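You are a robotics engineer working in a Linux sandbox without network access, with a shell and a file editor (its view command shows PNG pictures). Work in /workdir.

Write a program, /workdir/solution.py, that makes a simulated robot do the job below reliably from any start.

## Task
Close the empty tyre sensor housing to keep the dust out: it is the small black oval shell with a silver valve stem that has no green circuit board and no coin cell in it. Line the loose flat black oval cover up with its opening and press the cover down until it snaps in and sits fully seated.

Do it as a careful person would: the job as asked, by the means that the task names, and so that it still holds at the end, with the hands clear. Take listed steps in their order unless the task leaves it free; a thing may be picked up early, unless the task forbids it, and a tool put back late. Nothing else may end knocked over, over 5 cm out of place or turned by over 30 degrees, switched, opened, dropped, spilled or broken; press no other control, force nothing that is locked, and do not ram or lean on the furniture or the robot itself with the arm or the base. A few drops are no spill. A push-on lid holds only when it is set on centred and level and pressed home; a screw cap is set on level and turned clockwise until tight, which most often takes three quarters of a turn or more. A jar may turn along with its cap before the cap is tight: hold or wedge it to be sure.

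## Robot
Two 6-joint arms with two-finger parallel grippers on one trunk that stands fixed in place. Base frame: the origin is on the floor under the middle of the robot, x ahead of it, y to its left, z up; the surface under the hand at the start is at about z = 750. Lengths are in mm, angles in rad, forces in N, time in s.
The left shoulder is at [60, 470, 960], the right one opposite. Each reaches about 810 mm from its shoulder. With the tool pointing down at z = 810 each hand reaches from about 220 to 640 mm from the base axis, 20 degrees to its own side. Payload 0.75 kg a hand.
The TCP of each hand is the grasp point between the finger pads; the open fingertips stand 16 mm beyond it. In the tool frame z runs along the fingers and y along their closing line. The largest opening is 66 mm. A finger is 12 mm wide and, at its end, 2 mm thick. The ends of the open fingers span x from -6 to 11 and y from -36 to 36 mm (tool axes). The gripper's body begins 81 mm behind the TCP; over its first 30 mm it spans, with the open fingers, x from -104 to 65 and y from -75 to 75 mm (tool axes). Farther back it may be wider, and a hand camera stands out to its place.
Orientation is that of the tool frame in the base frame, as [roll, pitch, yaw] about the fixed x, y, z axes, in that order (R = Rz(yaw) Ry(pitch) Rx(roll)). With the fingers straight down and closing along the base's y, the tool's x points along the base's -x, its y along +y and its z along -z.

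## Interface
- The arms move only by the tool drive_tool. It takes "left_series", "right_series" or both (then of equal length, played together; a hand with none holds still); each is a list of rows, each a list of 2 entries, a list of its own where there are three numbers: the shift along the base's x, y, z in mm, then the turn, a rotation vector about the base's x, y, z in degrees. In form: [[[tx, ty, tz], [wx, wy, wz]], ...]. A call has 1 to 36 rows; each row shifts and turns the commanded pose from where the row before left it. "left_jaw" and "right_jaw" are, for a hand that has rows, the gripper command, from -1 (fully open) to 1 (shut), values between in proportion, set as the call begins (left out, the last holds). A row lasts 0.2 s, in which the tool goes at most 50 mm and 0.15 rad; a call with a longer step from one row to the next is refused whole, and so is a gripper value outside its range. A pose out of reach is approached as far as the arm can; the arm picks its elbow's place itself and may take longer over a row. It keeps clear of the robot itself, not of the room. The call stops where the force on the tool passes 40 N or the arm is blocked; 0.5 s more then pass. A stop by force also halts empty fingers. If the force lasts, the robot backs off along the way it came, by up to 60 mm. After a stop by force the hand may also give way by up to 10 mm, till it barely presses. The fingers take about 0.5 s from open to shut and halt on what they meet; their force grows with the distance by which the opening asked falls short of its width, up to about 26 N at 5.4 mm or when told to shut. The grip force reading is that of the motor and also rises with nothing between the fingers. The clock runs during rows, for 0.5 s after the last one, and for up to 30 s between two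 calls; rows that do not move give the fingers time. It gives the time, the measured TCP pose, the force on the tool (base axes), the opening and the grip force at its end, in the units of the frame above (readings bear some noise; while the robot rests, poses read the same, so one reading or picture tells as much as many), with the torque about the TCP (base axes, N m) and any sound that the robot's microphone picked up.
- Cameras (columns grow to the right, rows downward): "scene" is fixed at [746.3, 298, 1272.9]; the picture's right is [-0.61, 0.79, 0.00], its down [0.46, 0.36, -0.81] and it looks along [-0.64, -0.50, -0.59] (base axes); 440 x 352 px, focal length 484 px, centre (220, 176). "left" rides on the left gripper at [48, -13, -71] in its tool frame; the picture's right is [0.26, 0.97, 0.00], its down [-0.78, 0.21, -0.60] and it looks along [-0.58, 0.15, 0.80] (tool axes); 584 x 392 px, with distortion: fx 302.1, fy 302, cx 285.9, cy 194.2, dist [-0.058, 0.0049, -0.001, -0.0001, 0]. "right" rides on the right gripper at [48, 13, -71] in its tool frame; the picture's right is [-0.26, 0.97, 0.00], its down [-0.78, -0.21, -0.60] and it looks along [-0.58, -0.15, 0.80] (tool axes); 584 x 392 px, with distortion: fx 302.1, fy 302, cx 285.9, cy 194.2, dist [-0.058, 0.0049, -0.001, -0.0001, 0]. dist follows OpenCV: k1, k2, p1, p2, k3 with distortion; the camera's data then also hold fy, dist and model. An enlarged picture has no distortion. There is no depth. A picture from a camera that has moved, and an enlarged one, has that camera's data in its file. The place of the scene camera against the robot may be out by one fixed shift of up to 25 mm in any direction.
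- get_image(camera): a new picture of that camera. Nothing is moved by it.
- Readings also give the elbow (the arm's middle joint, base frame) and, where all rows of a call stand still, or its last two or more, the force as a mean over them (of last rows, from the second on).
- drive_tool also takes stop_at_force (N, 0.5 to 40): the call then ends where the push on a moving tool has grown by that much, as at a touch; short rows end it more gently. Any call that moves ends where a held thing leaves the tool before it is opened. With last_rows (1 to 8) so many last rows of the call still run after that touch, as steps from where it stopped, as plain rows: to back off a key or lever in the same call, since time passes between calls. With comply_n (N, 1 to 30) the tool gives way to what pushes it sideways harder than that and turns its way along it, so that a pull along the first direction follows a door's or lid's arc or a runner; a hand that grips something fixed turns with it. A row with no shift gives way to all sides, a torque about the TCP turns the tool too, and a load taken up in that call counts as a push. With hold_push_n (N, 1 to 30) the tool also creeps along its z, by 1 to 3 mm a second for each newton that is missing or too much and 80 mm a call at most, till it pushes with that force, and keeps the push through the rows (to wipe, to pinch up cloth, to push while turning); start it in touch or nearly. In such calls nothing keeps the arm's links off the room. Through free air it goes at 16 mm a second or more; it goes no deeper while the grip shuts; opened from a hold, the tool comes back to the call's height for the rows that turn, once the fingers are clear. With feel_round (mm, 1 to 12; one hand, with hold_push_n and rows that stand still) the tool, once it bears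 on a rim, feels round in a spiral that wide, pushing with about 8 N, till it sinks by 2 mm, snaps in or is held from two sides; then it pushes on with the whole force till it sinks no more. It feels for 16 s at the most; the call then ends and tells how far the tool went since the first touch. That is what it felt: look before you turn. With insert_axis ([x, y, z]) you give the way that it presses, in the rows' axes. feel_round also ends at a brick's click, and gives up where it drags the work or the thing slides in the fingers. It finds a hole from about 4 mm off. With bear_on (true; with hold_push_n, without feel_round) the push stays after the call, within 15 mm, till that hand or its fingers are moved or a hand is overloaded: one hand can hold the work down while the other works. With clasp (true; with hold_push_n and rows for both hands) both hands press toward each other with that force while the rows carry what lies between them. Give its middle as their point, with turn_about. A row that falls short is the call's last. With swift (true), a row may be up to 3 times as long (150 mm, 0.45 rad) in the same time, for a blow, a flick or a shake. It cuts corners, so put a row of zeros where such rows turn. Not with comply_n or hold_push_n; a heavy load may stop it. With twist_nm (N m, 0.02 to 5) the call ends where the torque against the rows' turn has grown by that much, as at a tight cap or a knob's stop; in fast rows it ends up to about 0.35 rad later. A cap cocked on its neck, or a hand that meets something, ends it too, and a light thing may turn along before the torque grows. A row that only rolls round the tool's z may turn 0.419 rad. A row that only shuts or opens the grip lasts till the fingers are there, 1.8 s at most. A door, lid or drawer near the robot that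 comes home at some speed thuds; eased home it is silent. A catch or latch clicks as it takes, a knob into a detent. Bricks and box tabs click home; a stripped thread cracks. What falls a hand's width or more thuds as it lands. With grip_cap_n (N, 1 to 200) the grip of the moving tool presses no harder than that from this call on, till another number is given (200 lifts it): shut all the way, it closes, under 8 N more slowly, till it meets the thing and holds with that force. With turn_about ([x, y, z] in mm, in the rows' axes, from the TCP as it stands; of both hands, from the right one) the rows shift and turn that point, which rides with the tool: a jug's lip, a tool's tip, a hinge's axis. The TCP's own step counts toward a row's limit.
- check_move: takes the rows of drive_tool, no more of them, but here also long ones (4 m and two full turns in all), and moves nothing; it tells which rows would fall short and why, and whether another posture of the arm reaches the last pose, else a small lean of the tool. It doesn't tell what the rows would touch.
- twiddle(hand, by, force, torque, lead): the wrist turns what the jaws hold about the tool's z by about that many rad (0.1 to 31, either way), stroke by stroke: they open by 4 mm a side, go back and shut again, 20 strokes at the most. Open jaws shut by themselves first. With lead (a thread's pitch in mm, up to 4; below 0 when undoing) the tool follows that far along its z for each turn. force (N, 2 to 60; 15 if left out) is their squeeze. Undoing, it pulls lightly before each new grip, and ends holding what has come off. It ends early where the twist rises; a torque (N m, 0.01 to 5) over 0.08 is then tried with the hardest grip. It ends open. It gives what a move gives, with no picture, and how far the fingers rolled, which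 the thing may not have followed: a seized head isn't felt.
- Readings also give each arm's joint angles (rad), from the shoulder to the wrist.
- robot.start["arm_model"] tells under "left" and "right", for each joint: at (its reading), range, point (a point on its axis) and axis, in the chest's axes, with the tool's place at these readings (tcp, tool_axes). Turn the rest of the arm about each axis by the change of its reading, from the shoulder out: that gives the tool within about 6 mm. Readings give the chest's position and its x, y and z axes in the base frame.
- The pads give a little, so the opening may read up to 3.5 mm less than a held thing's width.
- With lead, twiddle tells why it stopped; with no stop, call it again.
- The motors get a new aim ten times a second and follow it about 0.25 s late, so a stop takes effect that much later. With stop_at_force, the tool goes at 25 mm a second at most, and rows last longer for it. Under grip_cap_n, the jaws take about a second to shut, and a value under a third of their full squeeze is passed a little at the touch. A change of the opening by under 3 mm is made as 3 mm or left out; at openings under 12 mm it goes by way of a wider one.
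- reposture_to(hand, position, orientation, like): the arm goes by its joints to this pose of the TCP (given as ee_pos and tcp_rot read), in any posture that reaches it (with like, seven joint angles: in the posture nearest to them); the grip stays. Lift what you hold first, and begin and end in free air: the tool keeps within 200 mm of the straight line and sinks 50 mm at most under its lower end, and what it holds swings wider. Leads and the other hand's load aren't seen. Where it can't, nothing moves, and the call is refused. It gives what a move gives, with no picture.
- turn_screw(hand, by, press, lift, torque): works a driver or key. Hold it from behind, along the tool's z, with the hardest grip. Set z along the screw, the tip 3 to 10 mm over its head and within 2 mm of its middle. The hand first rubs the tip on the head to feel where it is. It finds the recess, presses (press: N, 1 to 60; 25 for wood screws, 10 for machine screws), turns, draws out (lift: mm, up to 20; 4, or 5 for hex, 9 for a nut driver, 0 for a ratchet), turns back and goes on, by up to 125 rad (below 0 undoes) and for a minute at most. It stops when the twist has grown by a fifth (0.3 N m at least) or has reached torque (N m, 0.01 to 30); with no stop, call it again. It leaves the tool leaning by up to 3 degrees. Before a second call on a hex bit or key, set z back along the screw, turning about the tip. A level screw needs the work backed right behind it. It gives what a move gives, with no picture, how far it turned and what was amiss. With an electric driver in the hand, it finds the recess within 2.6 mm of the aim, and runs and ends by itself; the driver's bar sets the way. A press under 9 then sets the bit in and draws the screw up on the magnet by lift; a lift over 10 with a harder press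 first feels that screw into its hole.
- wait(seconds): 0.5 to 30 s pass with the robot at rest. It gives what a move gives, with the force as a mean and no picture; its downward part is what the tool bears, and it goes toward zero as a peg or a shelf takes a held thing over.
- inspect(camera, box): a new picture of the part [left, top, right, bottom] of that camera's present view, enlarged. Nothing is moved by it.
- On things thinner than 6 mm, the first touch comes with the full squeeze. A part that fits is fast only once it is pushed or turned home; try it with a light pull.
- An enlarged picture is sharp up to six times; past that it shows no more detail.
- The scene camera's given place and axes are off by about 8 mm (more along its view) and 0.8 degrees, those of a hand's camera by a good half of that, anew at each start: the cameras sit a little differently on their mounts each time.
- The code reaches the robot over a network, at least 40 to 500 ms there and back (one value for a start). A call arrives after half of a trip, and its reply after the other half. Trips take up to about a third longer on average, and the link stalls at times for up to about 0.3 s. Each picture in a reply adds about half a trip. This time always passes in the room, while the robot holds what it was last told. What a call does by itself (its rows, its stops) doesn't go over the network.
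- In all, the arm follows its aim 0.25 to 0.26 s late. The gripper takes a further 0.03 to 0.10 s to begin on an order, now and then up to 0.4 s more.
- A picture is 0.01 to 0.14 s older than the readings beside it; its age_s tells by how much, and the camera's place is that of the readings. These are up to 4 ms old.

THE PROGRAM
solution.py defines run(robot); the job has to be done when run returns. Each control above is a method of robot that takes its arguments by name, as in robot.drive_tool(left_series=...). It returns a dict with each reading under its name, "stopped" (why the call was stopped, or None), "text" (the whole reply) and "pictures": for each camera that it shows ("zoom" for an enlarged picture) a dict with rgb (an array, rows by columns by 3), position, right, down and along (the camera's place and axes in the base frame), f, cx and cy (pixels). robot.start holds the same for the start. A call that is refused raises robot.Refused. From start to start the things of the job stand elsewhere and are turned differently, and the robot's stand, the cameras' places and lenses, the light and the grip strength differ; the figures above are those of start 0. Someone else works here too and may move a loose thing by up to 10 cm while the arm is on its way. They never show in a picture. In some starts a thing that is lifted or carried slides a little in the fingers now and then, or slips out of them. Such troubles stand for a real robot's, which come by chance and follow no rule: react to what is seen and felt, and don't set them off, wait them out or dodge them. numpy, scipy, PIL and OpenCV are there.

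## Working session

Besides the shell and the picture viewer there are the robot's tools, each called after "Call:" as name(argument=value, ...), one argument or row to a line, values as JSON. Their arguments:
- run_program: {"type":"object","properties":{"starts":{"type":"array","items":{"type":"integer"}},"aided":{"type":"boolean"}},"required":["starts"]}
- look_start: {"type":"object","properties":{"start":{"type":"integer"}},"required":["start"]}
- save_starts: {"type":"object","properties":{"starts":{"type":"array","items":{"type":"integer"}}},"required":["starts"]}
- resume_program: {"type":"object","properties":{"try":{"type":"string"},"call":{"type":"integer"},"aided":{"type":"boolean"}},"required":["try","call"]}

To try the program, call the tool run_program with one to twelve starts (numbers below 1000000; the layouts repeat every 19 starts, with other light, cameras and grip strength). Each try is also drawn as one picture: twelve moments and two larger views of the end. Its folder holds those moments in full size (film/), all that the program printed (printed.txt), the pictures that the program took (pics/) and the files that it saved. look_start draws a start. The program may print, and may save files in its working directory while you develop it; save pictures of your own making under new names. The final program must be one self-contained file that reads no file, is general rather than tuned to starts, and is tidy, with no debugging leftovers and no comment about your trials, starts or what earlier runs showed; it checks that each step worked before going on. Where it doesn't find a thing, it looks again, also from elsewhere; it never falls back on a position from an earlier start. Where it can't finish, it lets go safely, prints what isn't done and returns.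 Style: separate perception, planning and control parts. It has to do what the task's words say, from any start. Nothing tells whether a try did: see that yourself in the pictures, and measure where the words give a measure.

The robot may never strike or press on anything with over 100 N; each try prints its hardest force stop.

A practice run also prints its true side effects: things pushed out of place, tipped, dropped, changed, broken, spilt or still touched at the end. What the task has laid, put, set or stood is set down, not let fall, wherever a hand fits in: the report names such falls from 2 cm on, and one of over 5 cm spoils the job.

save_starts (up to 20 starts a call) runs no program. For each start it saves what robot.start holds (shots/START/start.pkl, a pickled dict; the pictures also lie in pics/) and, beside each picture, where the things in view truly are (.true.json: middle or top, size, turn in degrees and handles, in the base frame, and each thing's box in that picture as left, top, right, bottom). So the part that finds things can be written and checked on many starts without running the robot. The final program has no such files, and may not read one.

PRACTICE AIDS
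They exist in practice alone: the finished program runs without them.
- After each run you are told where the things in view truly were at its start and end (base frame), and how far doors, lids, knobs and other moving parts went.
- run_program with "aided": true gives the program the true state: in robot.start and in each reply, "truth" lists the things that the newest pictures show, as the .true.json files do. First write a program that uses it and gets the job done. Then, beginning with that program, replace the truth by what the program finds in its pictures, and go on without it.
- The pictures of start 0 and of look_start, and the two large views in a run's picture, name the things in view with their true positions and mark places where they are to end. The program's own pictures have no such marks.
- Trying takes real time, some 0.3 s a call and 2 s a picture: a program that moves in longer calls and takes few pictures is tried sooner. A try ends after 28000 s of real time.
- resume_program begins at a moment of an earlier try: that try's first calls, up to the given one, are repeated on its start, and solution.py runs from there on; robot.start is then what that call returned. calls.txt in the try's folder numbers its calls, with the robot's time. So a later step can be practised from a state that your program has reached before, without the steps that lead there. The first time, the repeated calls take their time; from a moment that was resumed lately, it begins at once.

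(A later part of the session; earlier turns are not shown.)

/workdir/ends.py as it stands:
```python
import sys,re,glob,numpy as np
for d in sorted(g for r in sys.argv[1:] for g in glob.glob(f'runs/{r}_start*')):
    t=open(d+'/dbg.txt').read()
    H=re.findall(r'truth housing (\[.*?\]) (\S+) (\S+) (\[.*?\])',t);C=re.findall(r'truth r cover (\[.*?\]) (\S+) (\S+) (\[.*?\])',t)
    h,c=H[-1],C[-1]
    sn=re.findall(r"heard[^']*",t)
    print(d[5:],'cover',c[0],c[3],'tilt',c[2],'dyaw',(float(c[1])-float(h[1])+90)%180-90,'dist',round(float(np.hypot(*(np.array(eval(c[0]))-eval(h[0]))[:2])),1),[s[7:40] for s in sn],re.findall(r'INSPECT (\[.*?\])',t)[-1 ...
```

Call:
run_program(
  starts=[367,120,111,122,144,344,336,405,424,443,462,481],
  aided=true,
)

```text
start 367: the program ran to its end; ended at 217 s after 163 calls; force stops 0; side effects: none; picture: runs/067_start367/film.png
truly, at the start (base frame, mm): empty sensor housing middle [364.0, -33.0, 763.0], turned 93.0 degrees; valve nut middle [351.0, -31.0, 764.0], turned to 0.0 degrees (shut 0.0, open 720.0); sensor cover middle [400.0, 150.0, 751.0], turned -90.0 degrees; spares box lid middle [620.0, 226.0, 898.0], turned to -0.0 degrees (shut 0.0, open 150.0); old coin cell middle [600.0, -106.0, 753.0], turned -77.0 degrees; sensor board middle [606.0, -131.0, 753.0], turned -77.0 degrees; zip bag flap middle [626.0, -6.0, 752.0], turned to -0.0 degrees (shut 0.0, open 120.0); spares box middle [622.0, 234.0, 825.0], turned -21.0 degrees; zip bag middle [637.0, -20.0, 753.0], turned -90.0 degrees; new coin cell middle [649.0, -35.0, 753.0], turned 28.0 degrees; zip bag flap middle [666.0, -107.0, 752.0], turned to -0.0 degrees (shut 0.0, open 120.0); new coin cell middle [684.0, -87.0,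 755.0], turned -66.0 degrees; zip bag middle [675.0, -121.0, 753.0], turned -90.0 degrees; zip bag middle [699.0, -73.0, 755.0], turned -90.0 degrees; new coin cell middle [688.0, -134.0, 753.0], turned -132.0 degrees; thread spool middle [664.0, 218.0, 774.0], turned -90.0 degrees
truly, at the end (base frame, mm): empty sensor housing middle [361.0, -24.0, 763.0], turned 96.0 degrees; bare sensor board middle [522.0, -497.0, 753.0], turned -95.0 degrees; tester button middle [550.0, -543.0, 774.0], slid to -0.0 (shut 0.0, open 2.0); spares box lid middle [620.0, 226.0, 898.0], turned to -0.0 degrees (shut 0.0, open 150.0); new coin cell middle [511.0, -602.0, 753.0], turned -50.0 degrees; valve nut middle [347.0, -22.0, 764.0], turned to 0.0 degrees (shut 0.0, open 720.0); spares box middle [622.0, 234.0, 825.0], turned -21.0 degrees; sensor cover middle [380.0, -22.0, 761.0], turned -84.0 degrees; cell tester middle [600.0, -535.0, 764.0], turned -90.0 degrees; reader switch middle [559.0, -630.0, 777.0], slid to 0.0 (shut 0.0, open 12.0)
truly, parts that move: valve nut turns from 0 (shut) to 720 (open) degrees: 0 at the start, 0 to 0 on the way, 0 at the end; spares box lid turns from 0 (shut) to 150 (open) degrees: -0 at the start, -0 to -0 on the way, -0 at the end; zip bag flap turns from 0 (shut) to 120 (open) degrees: -0 at the start, -0 to -0 on the way, -0 at the end; zip bag flap turns from 0 (shut) to 120 (open) degrees: -0 at the start, -0 to -0 on the way, -0 at the end; lamp switch slides from 0 (shut) to 12 (open) mm: 12 at the start, 12 to 12 on the way, 12 at the end; tester button slides from 0 (shut) to 2 (open) mm: -0 at the start, -0 to -0 on the way, -0 at the end; reader switch slides from 0 (shut) to 12 (open) mm: 0 at the start, 0 to 0 on the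 way, 0 at the end; zip bag flap turns from 0 (shut) to 120 (open) degrees: -0 at the start, -0 to -0 on the way, -0 at the end
Setback: the housing is not where it was.

start 120: the program ran to its end; ended at 161 s after 118 calls; force stops 0; side effects: none; picture: runs/067_start120/film.png
truly, at the start (base frame, mm): empty sensor housing middle [364.0, -33.0, 763.0], turned 94.0 degrees; sensor cover middle [400.0, 150.0, 751.0], turned -90.0 degrees; valve nut middle [351.0, -31.0, 764.0], turned to 0.0 degrees (shut 0.0, open 720.0); spares box lid middle [620.0, 226.0, 898.0], turned to -0.0 degrees (shut 0.0, open 150.0); spares box middle [622.0, 235.0, 825.0], turned -21.0 degrees; nail brush middle [490.0, 480.0, 767.0], turned -115.0 degrees; old coin cell middle [600.0, -106.0, 753.0], turned -77.0 degrees; thread spool middle [664.0, 218.0, 774.0], turned -90.0 degrees; sensor board middle [606.0, -130.0, 753.0], turned -77.0 degrees; zip bag flap middle [626.0, -6.0, 752.0], turned to -0.0 degrees (shut 0.0, open 120.0); zip bag middle [637.0, -20.0, 753.0], turned -90.0 degrees; new coin cell middle [649.0, -34.0, 753.0], turned 28.0 degrees; zip bag flap middle [666.0, -107.0, 752.0], turned to -0.0 degrees (shut 0.0, open 120.0)
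truly, at the end (base frame, mm): empty sensor housing middle [352.0, -19.0, 763.0], turned 93.0 degrees; bare sensor board middle [522.0, -497.0, 753.0], turned -95.0 degrees; tester button middle [550.0, -543.0, 774.0], slid to -0.0 (shut 0.0, open 2.0); spares box lid middle [620.0, 226.0, 898.0], turned to -0.0 degrees (shut 0.0, open 150.0); new coin cell middle [511.0, -602.0, 753.0], turned -50.0 degrees; spares box middle [622.0, 235.0, 825.0], turned -21.0 degrees; valve nut middle [339.0, -17.0, 764.0], turned to 0.0 degrees (shut 0.0, open 720.0); sensor cover middle [371.0, -18.0, 761.0], turned -87.0 degrees; cell tester middle [600.0, -535.0, 764.0], turned -90.0 degrees; reader switch middle [559.0, -630.0, 777.0], slid to 0.0 (shut 0.0, open 12.0)
truly, parts that move: valve nut turns from 0 (shut) to 720 (open) degrees: 0 at the start, 0 to 0 on the way, 0 at the end; spares box lid turns from 0 (shut) to 150 (open) degrees: -0 at the start, -0 to -0 on the way, -0 at the end; zip bag flap turns from 0 (shut) to 120 (open) degrees: -0 at the start, -0 to -0 on the way, -0 at the end; zip bag flap turns from 0 (shut) to 120 (open) degrees: -0 at the start, -0 to -0 on the way, -0 at the end; lamp switch slides from 0 (shut) to 12 (open) mm: 12 at the start, 12 to 12 on the way, 12 at the end; reader switch slides from 0 (shut) to 12 (open) mm: 0 at the start, 0 to 0 on the way, 0 at the end; tester button slides from 0 (shut) to 2 (open) mm: -0 at the start, -0 to -0 on the way, -0 at the end; zip bag flap turns from 0 (shut) to 120 (open) degrees: -0 at the start, -0 to -0 on the way, -0 at the end

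start 111: the program ran to its end; ended at 237 s after 157 calls; force stops 0; side effects: none; picture: runs/067_start111/film.png
truly, at the start (base frame, mm): empty sensor housing middle [370.0, -152.0, 763.0], turned -121.0 degrees; valve nut middle [380.0, -161.0, 764.0], turned to 0.0 degrees (shut 0.0, open 720.0); sensor cover middle [400.0, 50.0, 751.0], turned -90.0 degrees; spares box lid middle [620.0, 126.0, 898.0], turned to -0.0 degrees (shut 0.0, open 150.0); old coin cell middle [600.0, -206.0, 753.0], turned -77.0 degrees; sensor board middle [606.0, -230.0, 753.0], turned -77.0 degrees; spares box middle [622.0, 135.0, 825.0], turned -21.0 degrees; zip bag flap middle [626.0, -106.0, 752.0], turned to -0.0 degrees (shut 0.0, open 120.0); zip bag flap middle [666.0, -207.0, 752.0], turned to -0.0 degrees (shut 0.0, open 120.0); zip bag middle [637.0, -120.0, 753.0], turned -90.0 degrees; new coin cell middle [649.0, -134.0, 753.0], turned 28.0 degrees; zip bag middle [675.0, -221.0, 753.0], turned -90.0 degrees; new coin cell middle [688.0, -234.0, 753.0], turned -132.0 degrees; new coin cell middle [684.0, -187.0, 755.0], turned -65.0 degrees; zip bag middle [699.0, -173.0, 755.0], turned -90.0 degrees; zip bag flap middle [710.0, -161.0, 755.0], turned to -0.0 degrees (shut 0.0, open 120.0)
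truly, at the end (base frame, mm): empty sensor housing middle [371.0, -151.0, 763.0], turned -122.0 degrees; lamp switch middle [283.0, 536.0, 786.0], slid to 12.0 (shut 0.0, open 12.0); valve nut middle [380.0, -160.0, 764.0], turned to 0.0 degrees (shut 0.0, open 720.0); sensor cover middle [355.0, -141.0, 761.0], turned -121.0 degrees; sponge middle [565.0, 520.0, 766.0]; marker pen middle [490.0, 630.0, 759.0], turned -15.0 degrees; bare sensor board middle [522.0, -597.0, 753.0], turned -95.0 degrees; sensor board middle [606.0, -230.0, 753.0], turned -77.0 degrees
truly, parts that move: valve nut turns from 0 (shut) to 720 (open) degrees: 0 at the start, 0 to 0 on the way, 0 at the end; spares box lid turns from 0 (shut) to 150 (open) degrees: -0 at the start, -0 to -0 on the way, -0 at the end; zip bag flap turns from 0 (shut) to 120 (open) degrees: -0 at the start, -0 to -0 on the way, -0 at the end; zip bag flap turns from 0 (shut) to 120 (open) degrees: -0 at the start, -0 to -0 on the way, -0 at the end; zip bag flap turns from 0 (shut) to 120 (open) degrees: -0 at the start, -0 to -0 on the way, -0 at the end; lamp switch slides from 0 (shut) to 12 (open) mm: 12 at the start, 12 to 12 on the way, 12 at the end; valve nut turns from 0 (shut) to 720 (open) degrees: 0 at the start, 0 to 0 on the way, 0 at the end; valve nut turns from 0 (shut) to 720 (open) degrees: 0 at the start, 0 to 0 on the way, 0 at the end
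Setback: the cover sits badly in the fingers.

start 122: the program ran to its end; ended at 135 s after 121 calls; force stops 0; side effects: none; picture: runs/067_start122/film.png
truly, at the start (base frame, mm): empty sensor housing middle [342.0, -159.0, 763.0], turned 59.0 degrees; sensor cover middle [400.0, 50.0, 751.0], turned -90.0 degrees; valve nut middle [332.0, -150.0, 764.0], turned to 0.0 degrees (shut 0.0, open 720.0); spares box lid middle [620.0, 126.0, 898.0], turned to -0.0 degrees (shut 0.0, open 150.0); old coin cell middle [600.0, -206.0, 753.0], turned -77.0 degrees; sensor board middle [606.0, -231.0, 753.0], turned -77.0 degrees; spares box middle [622.0, 134.0, 825.0], turned -21.0 degrees; zip bag flap middle [666.0, -207.0, 752.0], turned to -0.0 degrees (shut 0.0, open 120.0); zip bag flap middle [626.0, -106.0, 752.0], turned to -0.0 degrees (shut 0.0, open 120.0); new coin cell middle [649.0, -135.0, 753.0], turned 28.0 degrees; zip bag middle [637.0, -120.0, 753.0], turned -90.0 degrees; zip bag middle [675.0, -221.0, 753.0], turned -90.0 degrees; new coin cell middle [688.0, -234.0, 753.0], turned -132.0 degrees; new coin cell middle [684.0, -187.0, 755.0], turned -66.0 degrees; zip bag middle [699.0, -173.0, 755.0], turned -90.0 degrees; thread spool middle [664.0, 118.0, 774.0], turned -90.0 degrees
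truly, at the end (base frame, mm): empty sensor housing middle [344.0, -158.0, 763.0], turned 60.0 degrees; nail brush middle [490.0, 380.0, 767.0], turned -115.0 degrees; sensor cover middle [360.0, -168.0, 761.0], turned -121.0 degrees; valve nut middle [334.0, -149.0, 764.0], turned to 0.0 degrees (shut 0.0, open 720.0); sponge middle [565.0, 520.0, 766.0]; marker pen middle [490.0, 630.0, 759.0], turned -15.0 degrees; bare sensor board middle [522.0, -597.0, 753.0], turned -95.0 degrees; sensor board middle [606.0, -231.0, 753.0], turned -77.0 degrees; old coin cell middle [600.0, -206.0, 753.0], turned -77.0 degrees; spares box lid middle [620.0, 126.0, 898.0], turned to -0.0 degrees (shut 0.0, open 150.0)
truly, parts that move: valve nut turns from 0 (shut) to 720 (open) degrees: 0 at the start, 0 to 0 on the way, 0 at the end; spares box lid turns from 0 (shut) to 150 (open) degrees: -0 at the start, -0 to -0 on the way, -0 at the end; zip bag flap turns from 0 (shut) to 120 (open) degrees: -0 at the start, -0 to -0 on the way, -0 at the end; zip bag flap turns from 0 (shut) to 120 (open) degrees: -0 at the start, -0 to -0 on the way, -0 at the end; zip bag flap turns from 0 (shut) to 120 (open) degrees: -0 at the start, -0 to -0 on the way, -0 at the end; lamp switch slides from 0 (shut) to 12 (open) mm: 12 at the start, 12 to 12 on the way, 12 at the end; tester button slides from 0 (shut) to 2 (open) mm: -0 at the start, -0 to -0 on the way, -0 at the end; valve nut turns from 0 (shut) to 720 (open) degrees: 0 at the start, 0 to 0 on the way, 0 at the end

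start 144: the program ran to its end; ended at 396 s after 275 calls; force stops 0; side effects: none; picture: runs/067_start144/film.png
truly, at the start (base frame, mm): empty sensor housing middle [523.0, -104.0, 763.0], turned 123.0 degrees; spares box lid middle [620.0, 176.0, 898.0], turned to -0.0 degrees (shut 0.0, open 150.0); sensor cover middle [400.0, 100.0, 751.0], turned -90.0 degrees; valve nut middle [510.0, -108.0, 764.0], turned to 0.0 degrees (shut 0.0, open 720.0); spares box middle [622.0, 184.0, 825.0], turned -21.0 degrees; nail brush middle [490.0, 430.0, 767.0], turned -115.0 degrees; old coin cell middle [600.0, -156.0, 753.0], turned -77.0 degrees; sensor board middle [606.0, -181.0, 753.0], turned -77.0 degrees; thread spool middle [664.0, 168.0, 774.0], turned -90.0 degrees; zip bag flap middle [626.0, -56.0, 752.0], turned to -0.0 degrees (shut 0.0, open 120.0); zip bag middle [637.0, -70.0, 753.0], turned -90.0 degrees; new coin cell middle [649.0, -85.0, 753.0], turned 28.0 degrees; zip bag flap middle [666.0, -157.0, 752.0], turned to -0.0 degrees (shut 0.0, open 120.0); zip bag middle [675.0, -171.0, 753.0], turned -90.0 degrees; new coin cell middle [684.0, -137.0, 755.0], turned -66.0 degrees; new coin cell middle [688.0, -184.0, 753.0], turned -132.0 degrees
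truly, at the end (base frame, mm): empty sensor housing middle [528.0, -89.0, 763.0], turned 124.0 degrees; bare sensor board middle [522.0, -547.0, 753.0], turned -95.0 degrees; tester button middle [550.0, -593.0, 774.0], slid to -0.0 (shut 0.0, open 2.0); sponge middle [565.0, 570.0, 766.0]; spares box lid middle [620.0, 176.0, 898.0], turned to -0.0 degrees (shut 0.0, open 150.0); valve nut middle [516.0, -94.0, 764.0], turned to 0.0 degrees (shut 0.0, open 720.0); marker pen middle [490.0, 680.0, 759.0], turned -15.0 degrees; spares box middle [622.0, 184.0, 825.0], turned -21.0 degrees
truly, parts that move: spares box lid turns from 0 (shut) to 150 (open) degrees: -0 at the start, -0 to -0 on the way, -0 at the end; valve nut turns from 0 (shut) to 720 (open) degrees: 0 at the start, 0 to 0 on the way, 0 at the end; zip bag flap turns from 0 (shut) to 120 (open) degrees: -0 at the start, -0 to -0 on the way, -0 at the end; zip bag flap turns from 0 (shut) to 120 (open) degrees: -0 at the start, -0 to -0 on the way, -0 at the end; zip bag flap turns from 0 (shut) to 120 (open) degrees: -0 at the start, -0 to -0 on the way, -0 at the end; lamp switch slides from 0 (shut) to 12 (open) mm: 12 at the start, 12 to 12 on the way, 12 at the end; tester button slides from 0 (shut) to 2 (open) mm: -0 at the start, -0 to -0 on the way, -0 at the end; zip bag flap turns from 0 (shut) to 120 (open) degrees: -0 at the start, -0 to -0 on the way, -0 at the end
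Setback: the left arm stopped in row 5 (left hand): the held thing left the tool; the commanded pose is now the measured one.
Setback: the left arm stopped in row 4 (left hand): the held thing left the tool; the commanded pose is now the measured one.
Setback: the left arm stopped in row 4 (left hand): the held thing left the tool; the commanded pose is now the measured one.

start 344: the program ran to its end; ended at 202 s after 159 calls; force stops 0; side effects: none; picture: runs/067_start344/film.png
truly, at the start (base frame, mm): empty sensor housing middle [418.0, -16.0, 763.0], turned -87.0 degrees; valve nut middle [431.0, -19.0, 764.0], turned to 0.0 degrees (shut 0.0, open 720.0); sensor cover middle [400.0, 100.0, 751.0], turned -90.0 degrees; spares box lid middle [620.0, 176.0, 898.0], turned to -0.0 degrees (shut 0.0, open 150.0); old coin cell middle [600.0, -156.0, 753.0], turned -77.0 degrees; sensor board middle [606.0, -181.0, 753.0], turned -77.0 degrees; zip bag flap middle [626.0, -56.0, 752.0], turned to -0.0 degrees (shut 0.0, open 120.0); spares box middle [622.0, 184.0, 825.0], turned -21.0 degrees; zip bag middle [637.0, -70.0, 753.0], turned -90.0 degrees; new coin cell middle [649.0, -85.0, 753.0], turned 28.0 degrees; zip bag flap middle [666.0, -157.0, 752.0], turned to -0.0 degrees (shut 0.0, open 120.0); new coin cell middle [684.0, -137.0, 755.0], turned -66.0 degrees; zip bag middle [675.0, -171.0, 753.0], turned -90.0 degrees; zip bag middle [699.0, -123.0, 755.0], turned -90.0 degrees; nail brush middle [490.0, 430.0, 767.0], turned -115.0 degrees; new coin cell middle [688.0, -184.0, 753.0], turned -132.0 degrees
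truly, at the end (base frame, mm): empty sensor housing middle [420.0, -14.0, 763.0], turned -87.0 degrees; bare sensor board middle [522.0, -547.0, 753.0], turned -95.0 degrees; tester button middle [550.0, -593.0, 774.0], slid to -0.0 (shut 0.0, open 2.0); sponge middle [565.0, 570.0, 766.0]; spares box lid middle [620.0, 176.0, 898.0], turned to -0.0 degrees (shut 0.0, open 150.0); marker pen middle [490.0, 680.0, 759.0], turned -15.0 degrees; sensor cover middle [401.0, -15.0, 761.0], turned -87.0 degrees; spares box middle [622.0, 184.0, 825.0], turned -21.0 degrees; valve nut middle [433.0, -17.0, 764.0], turned to 0.0 degrees (shut 0.0, open 720.0)
truly, parts that move: valve nut turns from 0 (shut) to 720 (open) degrees: 0 at the start, 0 to 0 on the way, 0 at the end; spares box lid turns from 0 (shut) to 150 (open) degrees: -0 at the start, -0 to -0 on the way, -0 at the end; zip bag flap turns from 0 (shut) to 120 (open) degrees: -0 at the start, -0 to -0 on the way, -0 at the end; zip bag flap turns from 0 (shut) to 120 (open) degrees: -0 at the start, -0 to -0 on the way, -0 at the end; lamp switch slides from 0 (shut) to 12 (open) mm: 12 at the start, 12 to 12 on the way, 12 at the end; tester button slides from 0 (shut) to 2 (open) mm: -0 at the start, -0 to -0 on the way, -0 at the end; zip bag flap turns from 0 (shut) to 120 (open) degrees: -0 at the start, -0 to -0 on the way, -0 at the end; valve nut turns from 0 (shut) to 720 (open) degrees: 0 at the start, 0 to 0 on the way, 0 at the end
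Setback: the right arm stopped in row 4 (right hand): the held thing left the tool; the commanded pose is now the measured one.

start 336: the program ran to its end; ended at 209 s after 158 calls; force stops 0; side effects: none; picture: runs/067_start336/film.png
truly, at the start (base frame, mm): empty sensor housing middle [458.0, 34.0, 763.0], turned 42.0 degrees; spares box lid middle [620.0, 226.0, 898.0], turned to -0.0 degrees (shut 0.0, open 150.0); spares box middle [622.0, 234.0, 825.0], turned -21.0 degrees; nail brush middle [490.0, 480.0, 767.0], turned -115.0 degrees; sensor cover middle [400.0, 150.0, 751.0], turned -90.0 degrees; thread spool middle [664.0, 218.0, 774.0], turned -90.0 degrees; valve nut middle [452.0, 46.0, 764.0], turned to 0.0 degrees (shut 0.0, open 720.0); sponge middle [565.0, 620.0, 766.0]; zip bag flap middle [626.0, -6.0, 752.0], turned to -0.0 degrees (shut 0.0, open 120.0); old coin cell middle [696.0, 37.0, 755.0], turned -83.0 degrees; old coin cell middle [600.0, -106.0, 753.0], turned -77.0 degrees; lamp switch middle [283.0, 636.0, 786.0], slid to 12.0 (shut 0.0, open 12.0); sensor board middle [606.0, -131.0, 753.0], turned -77.0 degrees; open tyre sensor middle [716.0, 26.0, 763.0], turned -83.0 degrees; zip bag middle [637.0, -20.0, 753.0], turned -90.0 degrees; sensor board middle [699.0, 12.0, 755.0], turned -83.0 degrees
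truly, at the end (base frame, mm): empty sensor housing middle [459.0, 35.0, 763.0], turned 42.0 degrees; lamp switch middle [283.0, 636.0, 786.0], slid to 12.0 (shut 0.0, open 12.0); nail brush middle [490.0, 480.0, 767.0], turned -115.0 degrees; bare sensor board middle [522.0, -497.0, 753.0], turned -95.0 degrees; tester button middle [550.0, -543.0, 774.0], slid to -0.0 (shut 0.0, open 2.0); new coin cell middle [511.0, -602.0, 753.0], turned -50.0 degrees; spares box lid middle [620.0, 226.0, 898.0], turned to -0.0 degrees (shut 0.0, open 150.0); spares box middle [622.0, 234.0, 825.0], turned -21.0 degrees; cell tester middle [600.0, -535.0, 764.0], turned -90.0 degrees; reader switch middle [559.0, -630.0, 777.0], slid to 0.0 (shut 0.0, open 12.0); valve nut middle [453.0, 46.0, 764.0], turned to 0.0 degrees (shut 0.0, open 720.0)
truly, parts that move: spares box lid turns from 0 (shut) to 150 (open) degrees: -0 at the start, -0 to -0 on the way, -0 at the end; valve nut turns from 0 (shut) to 720 (open) degrees: 0 at the start, 0 to 0 on the way, 0 at the end; zip bag flap turns from 0 (shut) to 120 (open) degrees: -0 at the start, -0 to -0 on the way, -0 at the end; lamp switch slides from 0 (shut) to 12 (open) mm: 12 at the start, 12 to 12 on the way, 12 at the end; tester button slides from 0 (shut) to 2 (open) mm: -0 at the start, -0 to -0 on the way, -0 at the end; reader switch slides from 0 (shut) to 12 (open) mm: 0 at the start, 0 to 0 on the way, 0 at the end; valve nut turns from 0 (shut) to 720 (open) degrees: 0 at the start, 0 to 0 on the way, 0 at the end; zip bag flap turns from 0 (shut) to 120 (open) degrees: -0 at the start, -0 to -0 on the way, -0 at the end

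start 405: the program ran to its end; ended at 202 s after 164 calls; force stops 0; side effects: none; picture: runs/067_start405/film.png
truly, at the start (base frame, mm): empty sensor housing middle [364.0, -33.0, 763.0], turned 93.0 degrees; valve nut middle [351.0, -31.0, 764.0], turned to 0.0 degrees (shut 0.0, open 720.0); old coin cell middle [600.0, -106.0, 753.0], turned -77.0 degrees; sensor board middle [606.0, -131.0, 753.0], turned -77.0 degrees; sensor cover middle [400.0, 150.0, 751.0], turned -90.0 degrees; zip bag flap middle [626.0, -6.0, 752.0], turned to -0.0 degrees (shut 0.0, open 120.0); zip bag middle [637.0, -20.0, 753.0], turned -90.0 degrees; new coin cell middle [649.0, -35.0, 753.0], turned 28.0 degrees; zip bag flap middle [666.0, -107.0, 752.0], turned to -0.0 degrees (shut 0.0, open 120.0); spares box lid middle [620.0, 226.0, 898.0], turned to -0.0 degrees (shut 0.0, open 150.0); zip bag middle [675.0, -121.0, 753.0], turned -90.0 degrees; new coin cell middle [684.0, -87.0, 755.0], turned -66.0 degrees; new coin cell middle [688.0, -134.0, 753.0], turned -132.0 degrees; zip bag middle [699.0, -73.0, 755.0], turned -90.0 degrees; zip bag flap middle [710.0, -61.0, 755.0], turned to -0.0 degrees (shut 0.0, open 120.0); sensor board middle [699.0, 12.0, 755.0], turned -83.0 degrees
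truly, at the end (base frame, mm): empty sensor housing middle [372.0, -50.0, 763.0], turned 93.0 degrees; bare sensor board middle [522.0, -497.0, 753.0], turned -95.0 degrees; tester button middle [550.0, -543.0, 774.0], slid to -0.0 (shut 0.0, open 2.0); spares box lid middle [620.0, 226.0, 898.0], turned to -0.0 degrees (shut 0.0, open 150.0); valve nut middle [359.0, -47.0, 764.0], turned to 0.0 degrees (shut 0.0, open 720.0); new coin cell middle [511.0, -602.0, 753.0], turned -50.0 degrees; sensor cover middle [391.0, -49.0, 761.0], turned -88.0 degrees; spares box middle [622.0, 234.0, 825.0], turned -21.0 degrees; cell tester middle [600.0, -535.0, 764.0], turned -90.0 degrees; reader switch middle [559.0, -630.0, 777.0], slid to 0.0 (shut 0.0, open 12.0)
truly, parts that move: valve nut turns from 0 (shut) to 720 (open) degrees: 0 at the start, 0 to 0 on the way, 0 at the end; zip bag flap turns from 0 (shut) to 120 (open) degrees: -0 at the start, -0 to -0 on the way, -0 at the end; zip bag flap turns from 0 (shut) to 120 (open) degrees: -0 at the start, -0 to -0 on the way, -0 at the end; spares box lid turns from 0 (shut) to 150 (open) degrees: -0 at the start, -0 to -0 on the way, -0 at the end; zip bag flap turns from 0 (shut) to 120 (open) degrees: -0 at the start, -0 to -0 on the way, -0 at the end; lamp switch slides from 0 (shut) to 12 (open) mm: 12 at the start, 12 to 12 on the way, 12 at the end; tester button slides from 0 (shut) to 2 (open) mm: -0 at the start, -0 to -0 on the way, -0 at the end; valve nut turns from 0 (shut) to 720 (open) degrees: 0 at the start, 0 to 0 on the way, 0 at the end
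Setback: the left arm stopped in row 4 (left hand): the held thing left the tool; the commanded pose is now the measured one.

start 424: the program ran to its end; ended at 143 s after 129 calls; force stops 0; side effects: none; picture: runs/067_start424/film.png
truly, at the start (base frame, mm): empty sensor housing middle [364.0, -33.0, 763.0], turned 94.0 degrees; spares box lid middle [620.0, 226.0, 898.0], turned to -0.0 degrees (shut 0.0, open 150.0); spares box middle [622.0, 235.0, 825.0], turned -21.0 degrees; valve nut middle [351.0, -31.0, 764.0], turned to 0.0 degrees (shut 0.0, open 720.0); nail brush middle [490.0, 480.0, 767.0], turned -115.0 degrees; thread spool middle [629.0, 253.0, 774.0], turned -90.0 degrees; sensor cover middle [400.0, 150.0, 751.0], turned -90.0 degrees; sponge middle [565.0, 620.0, 766.0]; old coin cell middle [600.0, -106.0, 753.0], turned -77.0 degrees; sensor board middle [606.0, -130.0, 753.0], turned -77.0 degrees
truly, at the end (base frame, mm): empty sensor housing middle [369.0, -48.0, 763.0], turned 110.0 degrees; bare sensor board middle [522.0, -497.0, 753.0], turned -95.0 degrees; tester button middle [550.0, -543.0, 774.0], slid to -0.0 (shut 0.0, open 2.0); spares box lid middle [620.0, 226.0, 898.0], turned to -0.0 degrees (shut 0.0, open 150.0); valve nut middle [355.0, -50.0, 764.0], turned to 0.0 degrees (shut 0.0, open 720.0); new coin cell middle [511.0, -602.0, 753.0], turned -50.0 degrees; sensor cover middle [387.0, -42.0, 761.0], turned -70.0 degrees; spares box middle [622.0, 235.0, 825.0], turned -21.0 degrees; cell tester middle [600.0, -535.0, 764.0], turned -90.0 degrees; reader switch middle [559.0, -630.0, 777.0], slid to 0.0 (shut 0.0, open 12.0)
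truly, parts that move: spares box lid turns from 0 (shut) to 150 (open) degrees: -0 at the start, -0 to -0 on the way, -0 at the end; valve nut turns from 0 (shut) to 720 (open) degrees: 0 at the start, 0 to 0 on the way, 0 at the end; lamp switch slides from 0 (shut) to 12 (open) mm: 12 at the start, 12 to 12 on the way, 12 at the end; tester button slides from 0 (shut) to 2 (open) mm: -0 at the start, -0 to -0 on the way, -0 at the end; reader switch slides from 0 (shut) to 12 (open) mm: 0 at the start, 0 to 0 on the way, 0 at the end; zip bag flap turns from 0 (shut) to 120 (open) degrees: -0 at the start, -0 to -0 on the way, -0 at the end; zip bag flap turns from 0 (shut) to 120 (open) degrees: -0 at the start, -0 to -0 on the way, -0 at the end; zip bag flap turns from 0 (shut) to 120 (open) degrees: -0 at the start, -0 to -0 on the way, -0 at the end
Setback: the housing is not where it was.

start 443: the program ran to its end; ended at 183 s after 114 calls; force stops 0; side effects: none; picture: runs/067_start443/film.png
truly, at the start (base frame, mm): empty sensor housing middle [364.0, -33.0, 763.0], turned 94.0 degrees; valve nut middle [351.0, -31.0, 764.0], turned to 0.0 degrees (shut 0.0, open 720.0); sensor cover middle [400.0, 150.0, 751.0], turned -90.0 degrees; spares box lid middle [620.0, 226.0, 898.0], turned to -0.0 degrees (shut 0.0, open 150.0); old coin cell middle [600.0, -106.0, 753.0], turned -77.0 degrees; sensor board middle [606.0, -130.0, 753.0], turned -77.0 degrees; spares box middle [622.0, 235.0, 825.0], turned -21.0 degrees; zip bag flap middle [626.0, -6.0, 752.0], turned to -0.0 degrees (shut 0.0, open 120.0); zip bag middle [637.0, -20.0, 753.0], turned -90.0 degrees; new coin cell middle [649.0, -34.0, 753.0], turned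 28.0 degrees; zip bag flap middle [666.0, -107.0, 752.0], turned to -0.0 degrees (shut 0.0, open 120.0); zip bag middle [675.0, -121.0, 753.0], turned -90.0 degrees; new coin cell middle [684.0, -87.0, 755.0], turned -65.0 degrees; new coin cell middle [688.0, -134.0, 753.0], turned -132.0 degrees; zip bag middle [699.0, -73.0, 755.0], turned -90.0 degrees; thread spool middle [664.0, 218.0, 774.0], turned -90.0 degrees
truly, at the end (base frame, mm): empty sensor housing middle [372.0, -48.0, 763.0], turned 93.0 degrees; bare sensor board middle [522.0, -497.0, 753.0], turned -95.0 degrees; tester button middle [550.0, -543.0, 774.0], slid to -0.0 (shut 0.0, open 2.0); new coin cell middle [511.0, -602.0, 753.0], turned -50.0 degrees; valve nut middle [359.0, -45.0, 764.0], turned to 0.0 degrees (shut 0.0, open 720.0); sensor cover middle [392.0, -47.0, 761.0], turned -87.0 degrees; cell tester middle [600.0, -535.0, 764.0], turned -90.0 degrees; reader switch middle [559.0, -630.0, 777.0], slid to 0.0 (shut 0.0, open 12.0)
truly, parts that move: valve nut turns from 0 (shut) to 720 (open) degrees: 0 at the start, 0 to 0 on the way, 0 at the end; spares box lid turns from 0 (shut) to 150 (open) degrees: -0 at the start, -0 to -0 on the way, -0 at the end; zip bag flap turns from 0 (shut) to 120 (open) degrees: -0 at the start, -0 to -0 on the way, -0 at the end; zip bag flap turns from 0 (shut) to 120 (open) degrees: -0 at the start, -0 to -0 on the way, -0 at the end; zip bag flap turns from 0 (shut) to 120 (open) degrees: -0 at the start, -0 to -0 on the way, -0 at the end; lamp switch slides from 0 (shut) to 12 (open) mm: 12 at the start, 12 to 12 on the way, 12 at the end; tester button slides from 0 (shut) to 2 (open) mm: -0 at the start, -0 to -0 on the way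, -0 at the end; reader switch slides from 0 (shut) to 12 (open) mm: 0 at the start, 0 to 0 on the way, 0 at the end

start 462: the program ran to its end; ended at 142 s after 130 calls; force stops 0; side effects: none; picture: runs/067_start462/film.png
truly, at the start (base frame, mm): empty sensor housing middle [364.0, -33.0, 763.0], turned 93.0 degrees; valve nut middle [351.0, -31.0, 764.0], turned to 0.0 degrees (shut 0.0, open 720.0); spares box lid middle [620.0, 226.0, 898.0], turned to -0.0 degrees (shut 0.0, open 150.0); spares box middle [622.0, 234.0, 825.0], turned -21.0 degrees; sensor cover middle [400.0, 150.0, 751.0], turned -90.0 degrees; old coin cell middle [600.0, -106.0, 753.0], turned -77.0 degrees; nail brush middle [490.0, 480.0, 767.0], turned -115.0 degrees; sensor board middle [606.0, -131.0, 753.0], turned -77.0 degrees; thread spool middle [664.0, 218.0, 774.0], turned -90.0 degrees; zip bag flap middle [626.0, -6.0, 752.0], turned to -0.0 degrees (shut 0.0, open 120.0); zip bag middle [637.0, -20.0, 753.0], turned -90.0 degrees; new coin cell middle [649.0, -35.0, 753.0], turned 28.0 degrees; zip bag flap middle [666.0, -107.0, 752.0], turned to -0.0 degrees (shut 0.0, open 120.0); zip bag middle [675.0, -121.0, 753.0], turned -90.0 degrees; new coin cell middle [684.0, -87.0, 755.0], turned -66.0 degrees; new coin cell middle [688.0, -134.0, 753.0], turned -132.0 degrees
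truly, at the end (base frame, mm): empty sensor housing middle [373.0, -49.0, 763.0], turned 93.0 degrees; lamp switch middle [283.0, 636.0, 786.0], slid to 12.0 (shut 0.0, open 12.0); nail brush middle [490.0, 480.0, 767.0], turned -115.0 degrees; bare sensor board middle [522.0, -497.0, 753.0], turned -95.0 degrees; tester button middle [550.0, -543.0, 774.0], slid to -0.0 (shut 0.0, open 2.0); spares box lid middle [620.0, 226.0, 898.0], turned to -0.0 degrees (shut 0.0, open 150.0); valve nut middle [360.0, -47.0, 764.0], turned to 0.0 degrees (shut 0.0, open 720.0); new coin cell middle [511.0, -602.0, 753.0], turned -50.0 degrees; sensor cover middle [392.0, -48.0, 761.0], turned -87.0 degrees; spares box middle [622.0, 234.0, 825.0], turned -21.0 degrees; cell tester middle [600.0, -535.0, 764.0], turned -90.0 degrees; sponge middle [565.0, 620.0, 766.0]; reader switch middle [559.0, -630.0, 777.0], slid to 0.0 (shut 0.0, open 12.0)
truly, parts that move: valve nut turns from 0 (shut) to 720 (open) degrees: 0 at the start, 0 to 0 on the way, 0 at the end; spares box lid turns from 0 (shut) to 150 (open) degrees: -0 at the start, -0 to -0 on the way, -0 at the end; zip bag flap turns from 0 (shut) to 120 (open) degrees: -0 at the start, -0 to -0 on the way, -0 at the end; zip bag flap turns from 0 (shut) to 120 (open) degrees: -0 at the start, -0 to -0 on the way, -0 at the end; lamp switch slides from 0 (shut) to 12 (open) mm: 12 at the start, 12 to 12 on the way, 12 at the end; zip bag flap turns from 0 (shut) to 120 (open) degrees: -0 at the start, -0 to -0 on the way, -0 at the end; tester button slides from 0 (shut) to 2 (open) mm: -0 at the start, -0 to -0 on the way, -0 at the end; reader switch slides from 0 (shut) to 12 (open) mm: 0 at the start, 0 to 0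 on the way, 0 at the end

start 481: the program ran to its end; ended at 177 s after 157 calls; force stops 0; side effects: none; picture: runs/067_start481/film.png
truly, at the start (base frame, mm): empty sensor housing middle [364.0, -33.0, 763.0], turned 93.0 degrees; valve nut middle [351.0, -31.0, 764.0], turned to 0.0 degrees (shut 0.0, open 720.0); old coin cell middle [600.0, -106.0, 753.0], turned -77.0 degrees; sensor board middle [606.0, -131.0, 753.0], turned -77.0 degrees; sensor cover middle [400.0, 150.0, 751.0], turned -90.0 degrees; spares box lid middle [620.0, 226.0, 898.0], turned to -0.0 degrees (shut 0.0, open 150.0); zip bag flap middle [626.0, -6.0, 752.0], turned to -0.0 degrees (shut 0.0, open 120.0); zip bag middle [637.0, -20.0, 753.0], turned -90.0 degrees; new coin cell middle [649.0, -35.0, 753.0], turned 28.0 degrees; zip bag flap middle [666.0, -107.0, 752.0], turned to -0.0 degrees (shut 0.0, open 120.0); zip bag middle [675.0, -121.0, 753.0], turned -90.0 degrees; new coin cell middle [684.0, -87.0, 755.0], turned -66.0 degrees; new coin cell middle [688.0, -134.0, 753.0], turned -132.0 degrees; zip bag middle [699.0, -73.0, 755.0], turned -90.0 degrees; spares box middle [622.0, 234.0, 825.0], turned -21.0 degrees; zip bag flap middle [710.0, -61.0, 755.0], turned to -0.0 degrees (shut 0.0, open 120.0)
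truly, at the end (base frame, mm): empty sensor housing middle [363.0, -24.0, 763.0], turned 86.0 degrees; lamp switch middle [283.0, 636.0, 786.0], slid to 12.0 (shut 0.0, open 12.0); nail brush middle [490.0, 480.0, 767.0], turned -115.0 degrees; bare sensor board middle [522.0, -497.0, 753.0], turned -95.0 degrees; tester button middle [550.0, -543.0, 774.0], slid to -0.0 (shut 0.0, open 2.0); spares box lid middle [620.0, 226.0, 898.0], turned to -0.0 degrees (shut 0.0, open 150.0); new coin cell middle [511.0, -602.0, 753.0], turned -50.0 degrees; valve nut middle [350.0, -19.0, 764.0], turned to 0.0 degrees (shut 0.0, open 720.0); spares box middle [622.0, 234.0, 825.0], turned -21.0 degrees; sensor cover middle [382.0, -25.0, 761.0], turned -94.0 degrees; cell tester middle [600.0, -535.0, 764.0], turned -90.0 degrees; sponge middle [565.0, 620.0, 766.0]; reader switch middle [559.0, -630.0, 777.0], slid to 0.0 (shut 0.0, open 12.0)
truly, parts that move: valve nut turns from 0 (shut) to 720 (open) degrees: 0 at the start, 0 to 0 on the way, 0 at the end; spares box lid turns from 0 (shut) to 150 (open) degrees: -0 at the start, -0 to -0 on the way, -0 at the end; zip bag flap turns from 0 (shut) to 120 (open) degrees: -0 at the start, -0 to -0 on the way, -0 at the end; zip bag flap turns from 0 (shut) to 120 (open) degrees: -0 at the start, -0 to -0 on the way, -0 at the end; zip bag flap turns from 0 (shut) to 120 (open) degrees: -0 at the start, -0 to -0 on the way, -0 at the end; lamp switch slides from 0 (shut) to 12 (open) mm: 12 at the start, 12 to 12 on the way, 12 at the end; tester button slides from 0 (shut) to 2 (open) mm: -0 at the start, -0 to -0 on the way, -0 at the end; reader switch slides from 0 (shut) to 12 (open) mm: 0 at the start, 0 to 0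 on the way, 0 at the end
Setback: the housing is not where it was.
```

```bash
cd /workdir; python3 ends.py 067; grep -h "slid True" -A4 runs/067_*/dbg.txt | grep -v "truth" | cut -c1-170 | head -50; grep -n "SETBACK" -B6 -A12 runs/067_start111/dbg.txt | cut -c1-190
```

```text
067_start111 cover [355.0, -141.0, 761.0] [759.0, 763.0] tilt 0 dyaw 1.0 dist 18.9 ['snap'] ['[-0.8  -0.18  2.5   0.   -0.02  0.04]']
067_start120 cover [371.0, -18.0, 761.0] [759.0, 762.0] tilt 0 dyaw 0.0 dist 19.0 ['snap'] ['[-0.95 -0.23  2.5  -0.   -0.01  0.32]']
067_start122 cover [360.0, -168.0, 761.0] [759.0, 762.0] tilt 0 dyaw -1.0 dist 18.9 ['snap'] ['[ 0.19 -0.33  2.5   0.   -0.03  0.34]']
067_start144 cover [544.0, -79.0, 761.0] [759.0, 762.0] tilt 0 dyaw 0.0 dist 18.9 ['snap'] ['[-0.93  0.31  2.5  -0.    0.01 -0.1 ]']
067_start336 cover [472.0, 21.0, 761.0] [759.0, 762.0] tilt 0 dyaw 0.0 dist 19.1 ['snap'] ['[-0.26  0.13  2.49  0.01 -0.04  0.09]']
067_start344 cover [401.0, -15.0, 761.0] [759.0, 762.0] tilt 0 dyaw 0.0 dist 19.0 ['snap'] ['[-0.57 -0.32  2.5  -0.   -0.01 -1.02]']
067_start367 cover [380.0, -22.0, 761.0] [759.0, 762.0] tilt 0 dyaw 0.0 dist 19.1 ['snap'] ['[-1.28  0.23  2.5  -0.    0.03  0.13]']
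067_start405 cover [391.0, -49.0, 761.0] [759.0, 763.0] tilt 0 dyaw -1.0 dist 19.0 ['snap'] ['[-0.76 -0.23  2.5  -0.    0.   -1.17]']
067_start424 cover [387.0, -42.0, 761.0] [759.0, 762.0] tilt 0 dyaw 0.0 dist 19.0 ['snap'] ['[-0.44  0.23  2.5  -0.   -0.02  0.28]']
067_start443 cover [392.0, -47.0, 761.0] [759.0, 762.0] tilt 0 dyaw 0.0 dist 20.0 ['snap'] ['[-1.02 -0.48  2.5  -0.    0.01  0.07]']
067_start462 cover [392.0, -48.0, 761.0] [759.0, 762.0] tilt 0 dyaw 0.0 dist 19.0 ['snap'] ['[-0.8  -0.22  2.5   0.    0.01 -0.2 ]']
067_start481 cover [382.0, -25.0, 761.0] [759.0, 762.0] tilt 0 dyaw 0.0 dist 19.0 ['snap'] ['[-0.85 -0.09  2.5  -0.    0.02  0.01]']
[15] slid True [0.98, 0.98]
    travel l [411. -18. 783.] 93 err [-2.7  0.4  0.   0.2  0.2  0.1]
[16] c60 l measure_hold<line_ cove [1.0, 1.0, 1.0, 1.0, 1.0] rel [-19.23  -0.08   1.9   -1.02  -1.32   0.29] abs [409.3 -36.1 787.9] 93.6 [-7.4  8.9]
    travel l [371. -21. 782.] 94 err [ 1.3 -1.7 -0.4 -0.5 -0.3 -0.1]
--
[19] slid True [0.0, 1.0]
    travel l [369.   5. 783.] 94 err [ 1.6 -1.9 -3.  -0.2 -0.2 -0.1]
    travel l [371. -23. 783.] 93 err [-1.9  4.2 -5.   1.1  0.9 -0.1]
[20] slid True [0.0, 1.0]
    travel l [411. -20. 783.] 93 err [-1.1 -0.2  1.   0.1 -0.   0.1]
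[21] c71 l measure_hold<line_ cove [1.0, 0.66, 1.0, 0.99, 0.34] rel [-18.55   0.06  -0.94  -0.46  -9.05   0.11] abs [410.9 -38.5 786.6] 94.0 [-5.8  2.4]
    travel l [371. -23. 783.] 94 err [ 0.8  1.  -1.6  0.2 -0.2  0. ]
--
[68] slid True [0.95, 0.97]
    travel r [533. -92. 783.] -54 err [-0.8 -0.4 -1.4 -0.2  0.3  0.2]
[69] c216 r measure_hold<line_ cove [1.0, 1.0, 1.0, 1.0, 1.0] rel [-19.17   0.31   1.56   0.57  -3.36  -0.17] abs [520.7 -76.5 783.6] -54.4 [12.7 -2.1]
    travel r [ 500. -115.  783.] -54 err [ 1.9  0.  -1.8 -0.3 -0.4  0.1]
--
[33] slid True [0.0, 1.0]
    travel l [411. -17. 782.] 89 err [ 1.7  0.6  0.   0.   0.2 -0.2]
[34] c104 l measure_hold<line_ cove [0.91, 0.91, 0.91, 0.92, 0.7] rel [-20.74   0.15   1.33  -1.02  -5.25   0.71] abs [411.7 -36.7 787.1] 89.8 [-7.8  4.7]
    travel l [371. -19. 782.] 94 err [-1.1  0.  -1.4  0.3 -0.1 -0.2]
--
[19] slid True [0.0, 0.97]
    travel l [411. -16. 782.] 88 err [-0.   0.2 -0.2  0.4  0.   0. ]
[20] c66 l measure_hold<line_ cove [0.92, 0.92, 0.92, 0.92, 0.76] rel [-21.93   0.29   3.2   -1.68  -1.36   1.43] abs [409.7 -36.7 788.2] 89.7 [-8.4  8. ]
    travel l [371. -18. 782.] 93 err [-2.2  1.1 -5.5  0.4  0.2 -0.2]
--
[22] slid True [0.0, 0.98]
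    travel l [369.   9. 783.] 93 err [ 0.6  1.2 -3.5  0.2 -0.   0. ]
    travel l [371. -19. 783.] 92 err [ 1.6  1.6  0.8  0.   0.2 -0. ]
[23] slid True [0.0, 0.99]
    travel l [411. -16. 783.] 92 err [ 1.8 -0.7  3.9 -0.4 -0.5 -0.1]
[24] c75 l measure_hold<line_ cove [0.94, 0.94, 0.94, 0.94, 0.94] rel [-21.52   0.59   2.67  -1.61  -4.35   0.66] abs [412.9 -37.3 794. ] 93.0 [-6.7  7.2]
    travel l [371. -19. 784.] 93 err [-1.8 -0.4  0.7  0.1  0.2 -0.2]
26-[9] c30 l pick_up<fetch<pers cove 1.0 rel [-18.23  -1.72   2.59  -0.48   0.12   0.15] abs [398.9  49.8 753.6] 91.5 [-0.2  0.1]
27-    grip 0 -> 27.7 [-0.08 -0.48  0.  ]
28-    grip 0 -> 26.9 [ 0.28 -0.56 -0.02]
29-    withdraw 792 [ 0.76 -1.78 41.27 -0.28 -0.3   0.23]
30-      truth r cover [399.0, 47.0, 786.0] -90.0 19 [773.0, 798.0]
31-[10] no held cover [0.54, 0.0, 0.0, 0.0, 0.0]
32:SETBACK the cover sits badly in the fingers
33-    withdraw 796 [ 1.14 -2.81  3.77 -0.4  -0.13 -0.01]
34-    travel l [395.  77. 792.] 92 err [ 0.4 -0.1 -3.1  0.1  0.2 -0.1]
35-    travel l [395.  77. 792.] 90 err [-0.4  0.4 -0.4  0.1 -0.1  0.4]
36-    travel l [395.  77. 764.] 90 err [ 1.3 -1.3  3.6 -0.4 -0.2 -0.2]
37-    travel l [396.  76. 765.] 90 err [ 0.  -0.2  1.8  0.   0.   0. ]
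38-    touch moved [ 0.47  0.3  -4.6  -0.    0.05  0.11] z 762.26 [-2.37, 3.6, 7.1]
39-    grip 40 -> 39.8 [-0.51 -0.13 -3.51]
40-    withdraw 789 [ 1.55 -1.81 30.27 -0.4  -0.51 -0.11]
41-    travel l [398.  74. 860.] 90 err [-1.1  0.4 -2.8 -0.1  0.2 -0.1]
42-    travel l [250. 110. 980.] 180 err [ 0.9 -1.   4.1 -0.4 -0.3  0.1]
43-      truth r cover [398.0, 59.0, 751.0] -93.0 0 [750.0, 753.0]
44-[12] c52 l scan<survey<take_s hous 6/56 rel [-137.12   77.62 -215.41   -2.88   -4.99  -89.95] abs [389.3  30.3 769.9] 90.1 [ 1.1 -4.6]
```

```bash
cd /workdir; python3 insp2.py | grep -A20 "^067"; grep -B14 -A9 INSPECT runs/067_start367/dbg.txt | cut -c1-190
```

```text
067_start111 -0.8 -0.02 truth -0.3 hold -20.48 2.14 0.33 hous -20.04 -7.14
067_start120 -0.95 -0.01 truth -1.0 hold -18.55 -0.94 -9.05 hous -17.3 -9.44
067_start122 0.19 -0.03 truth 0.3 hold -20.81 2.64 1.0 hous -21.07 -7.5
067_start144 -0.93 0.01 truth -0.2 hold -19.17 1.56 -3.36 hous -18.43 -8.53
067_start336 -0.26 -0.04 truth -0.3 hold -19.67 2.11 0.24 hous -18.9 -7.32
067_start344 -0.57 -0.01 truth 0.0 hold -19.41 0.85 -2.52 hous -18.79 -7.88
067_start367 -1.28 0.03 truth 0.1 hold -20.6 1.48 0.09 hous -20.36 -7.34
067_start405 -0.76 0.0 truth 0.0 hold -20.74 1.33 -5.25 hous -19.12 -9.38
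067_start424 -0.44 -0.02 truth -0.5 hold -18.61 2.25 0.36 hous -17.79 -6.36
067_start443 -1.02 0.01 truth 0.0 hold -19.24 -0.21 -4.78 hous -18.36 -9.03
067_start462 -0.8 0.01 truth 2.1 hold -21.52 2.67 -4.35 hous -20.64 -9.04
067_start481 -0.85 0.02 truth -0.3 hold -19.62 1.52 0.3 hous -19.58 -6.82
92 [-0.44456522 -0.13304348 -0.09401764 -1.02228261  1.82467391  0.45586957
 -7.55054348] [0.56352812 0.65374962 0.50132141 2.33719923 0.8238806  0.62290022
 1.48490767]
[[ 1.    0.46  0.1   0.02 -0.02 -0.15 -0.08]
 [ 0.46  1.   -0.03 -0.22 -0.08  0.19 -0.21]
 [ 0.1  -0.03  1.    0.08  0.13 -0.24  0.09]
 [ 0.02 -0.22  0.08  1.    0.65 -0.58  0.64]
 [-0.02 -0.08  0.13  0.65  1.   -0.24  0.53]
 [-0.15  0.19 -0.24 -0.58 -0.24  1.   -0.69]
 [-0.08 -0.21  0.09  0.64  0.53 -0.69  1.  ]]
[-0.04495831  0.13263035 -0.07443817] 0.49667380229866265
    travel r [449. -47. 781.] -79 err [-0.3  1.5  1.3  0.  -0.  -0.1]
      truth r cover [443.0, -17.0, 786.0] -85.0 3 [783.0, 790.0]
[36] c113 r line_up<persist hous 39/41 rel [ 10.09  -2.1  -24.11  -3.99  -2.43  -2.36] abs [450.1 -54.  758.1] -81.6 [0.  0.4]
    travel r [451. -63. 776.] -79 err [-2.4 -2.5 -3.3 -0.   0.6  0.2]
      truth r cover [443.0, -37.0, 776.0] -84.0 0 [774.0, 777.0]
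[37] c115 r watch<descend<line hous rim d [-0.07 -1.16] rel [-10.42   2.15 -15.05  -1.21  -1.1   -2.79] abs [449.  -54.3 758.1] -81.6 [0. 0.]
    travel r [451. -73. 771.] -79 err [ 1.9  0.6  3.2  0.1 -0.3  0.2]
      truth r cover [447.0, -44.0, 776.0] -84.0 1 [774.0, 778.0]
[38] c117 r watch<descend<line hous rim d [-0.37 -0.28] rel [-18.81  -1.08 -16.19  -0.55   0.06  -2.77] abs [448.6 -54.  758.1] -81.6 [0. 0.]
      truth r cover [446.0, -47.0, 767.0] -84.0 1 [765.0, 769.0]
[39] c125 r watch<descend<line hous rim d [ 0.44 -0.09] rel [-20.36   0.88  -7.34  -0.54  -0.06  -2.54] abs [448.6 -54.4 758.1] -81.6 [0. 0.]
    grip 34 -> 34.0 [-0.64 -0.39 -3.6 ]
      truth r cover [446.0, -47.0, 762.0] -84.0 0 [761.0, 764.0]
[40] c128 r set_on<persist cove 0.67 rel [-21.89   2.01  -1.24  -0.67  -0.02  -2.64] abs [448.7 -53.1 760.6] -81.4 [-0.  0.]
   INSPECT [-1.28  0.23  2.5  -0.    0.03  0.13] (np.float64(1.2811500443098254), np.float64(0.2987885648489724))
    travel r [451. -75. 776.] -79 err [-1.  -0.5 -5.1 -0.3  0.3  0.1]
    travel r [449. -54. 781.] -82 err [ 1.3 -1.1 -1.5  0.1  0.2  0. ]
    travel r [449. -54. 776.] -82 err [-2.1 -1.4  0.  -0.3  0.2 -0. ]
    settle 133 [ 0.48  0.77 -1.9  -0.07  0.11  0.14]
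    travel r [448. -55. 773.] -82 err [ 1.2  0.3  2.3  0.2 -0.3  0. ]
      truth housing [427.0, -49.0, 763.0] 96.0 0 [750.0, 776.0]
    touch moved [  0.94   0.55 -12.32   0.2   -0.14  -0.06] z 762.52 [-1.73, -1.11, 7.05]
      truth housing [427.0, -48.0, 763.0] 96.0 0 [750.0, 776.0]
   call 136 drive_tool ['heard: snap'] None
```

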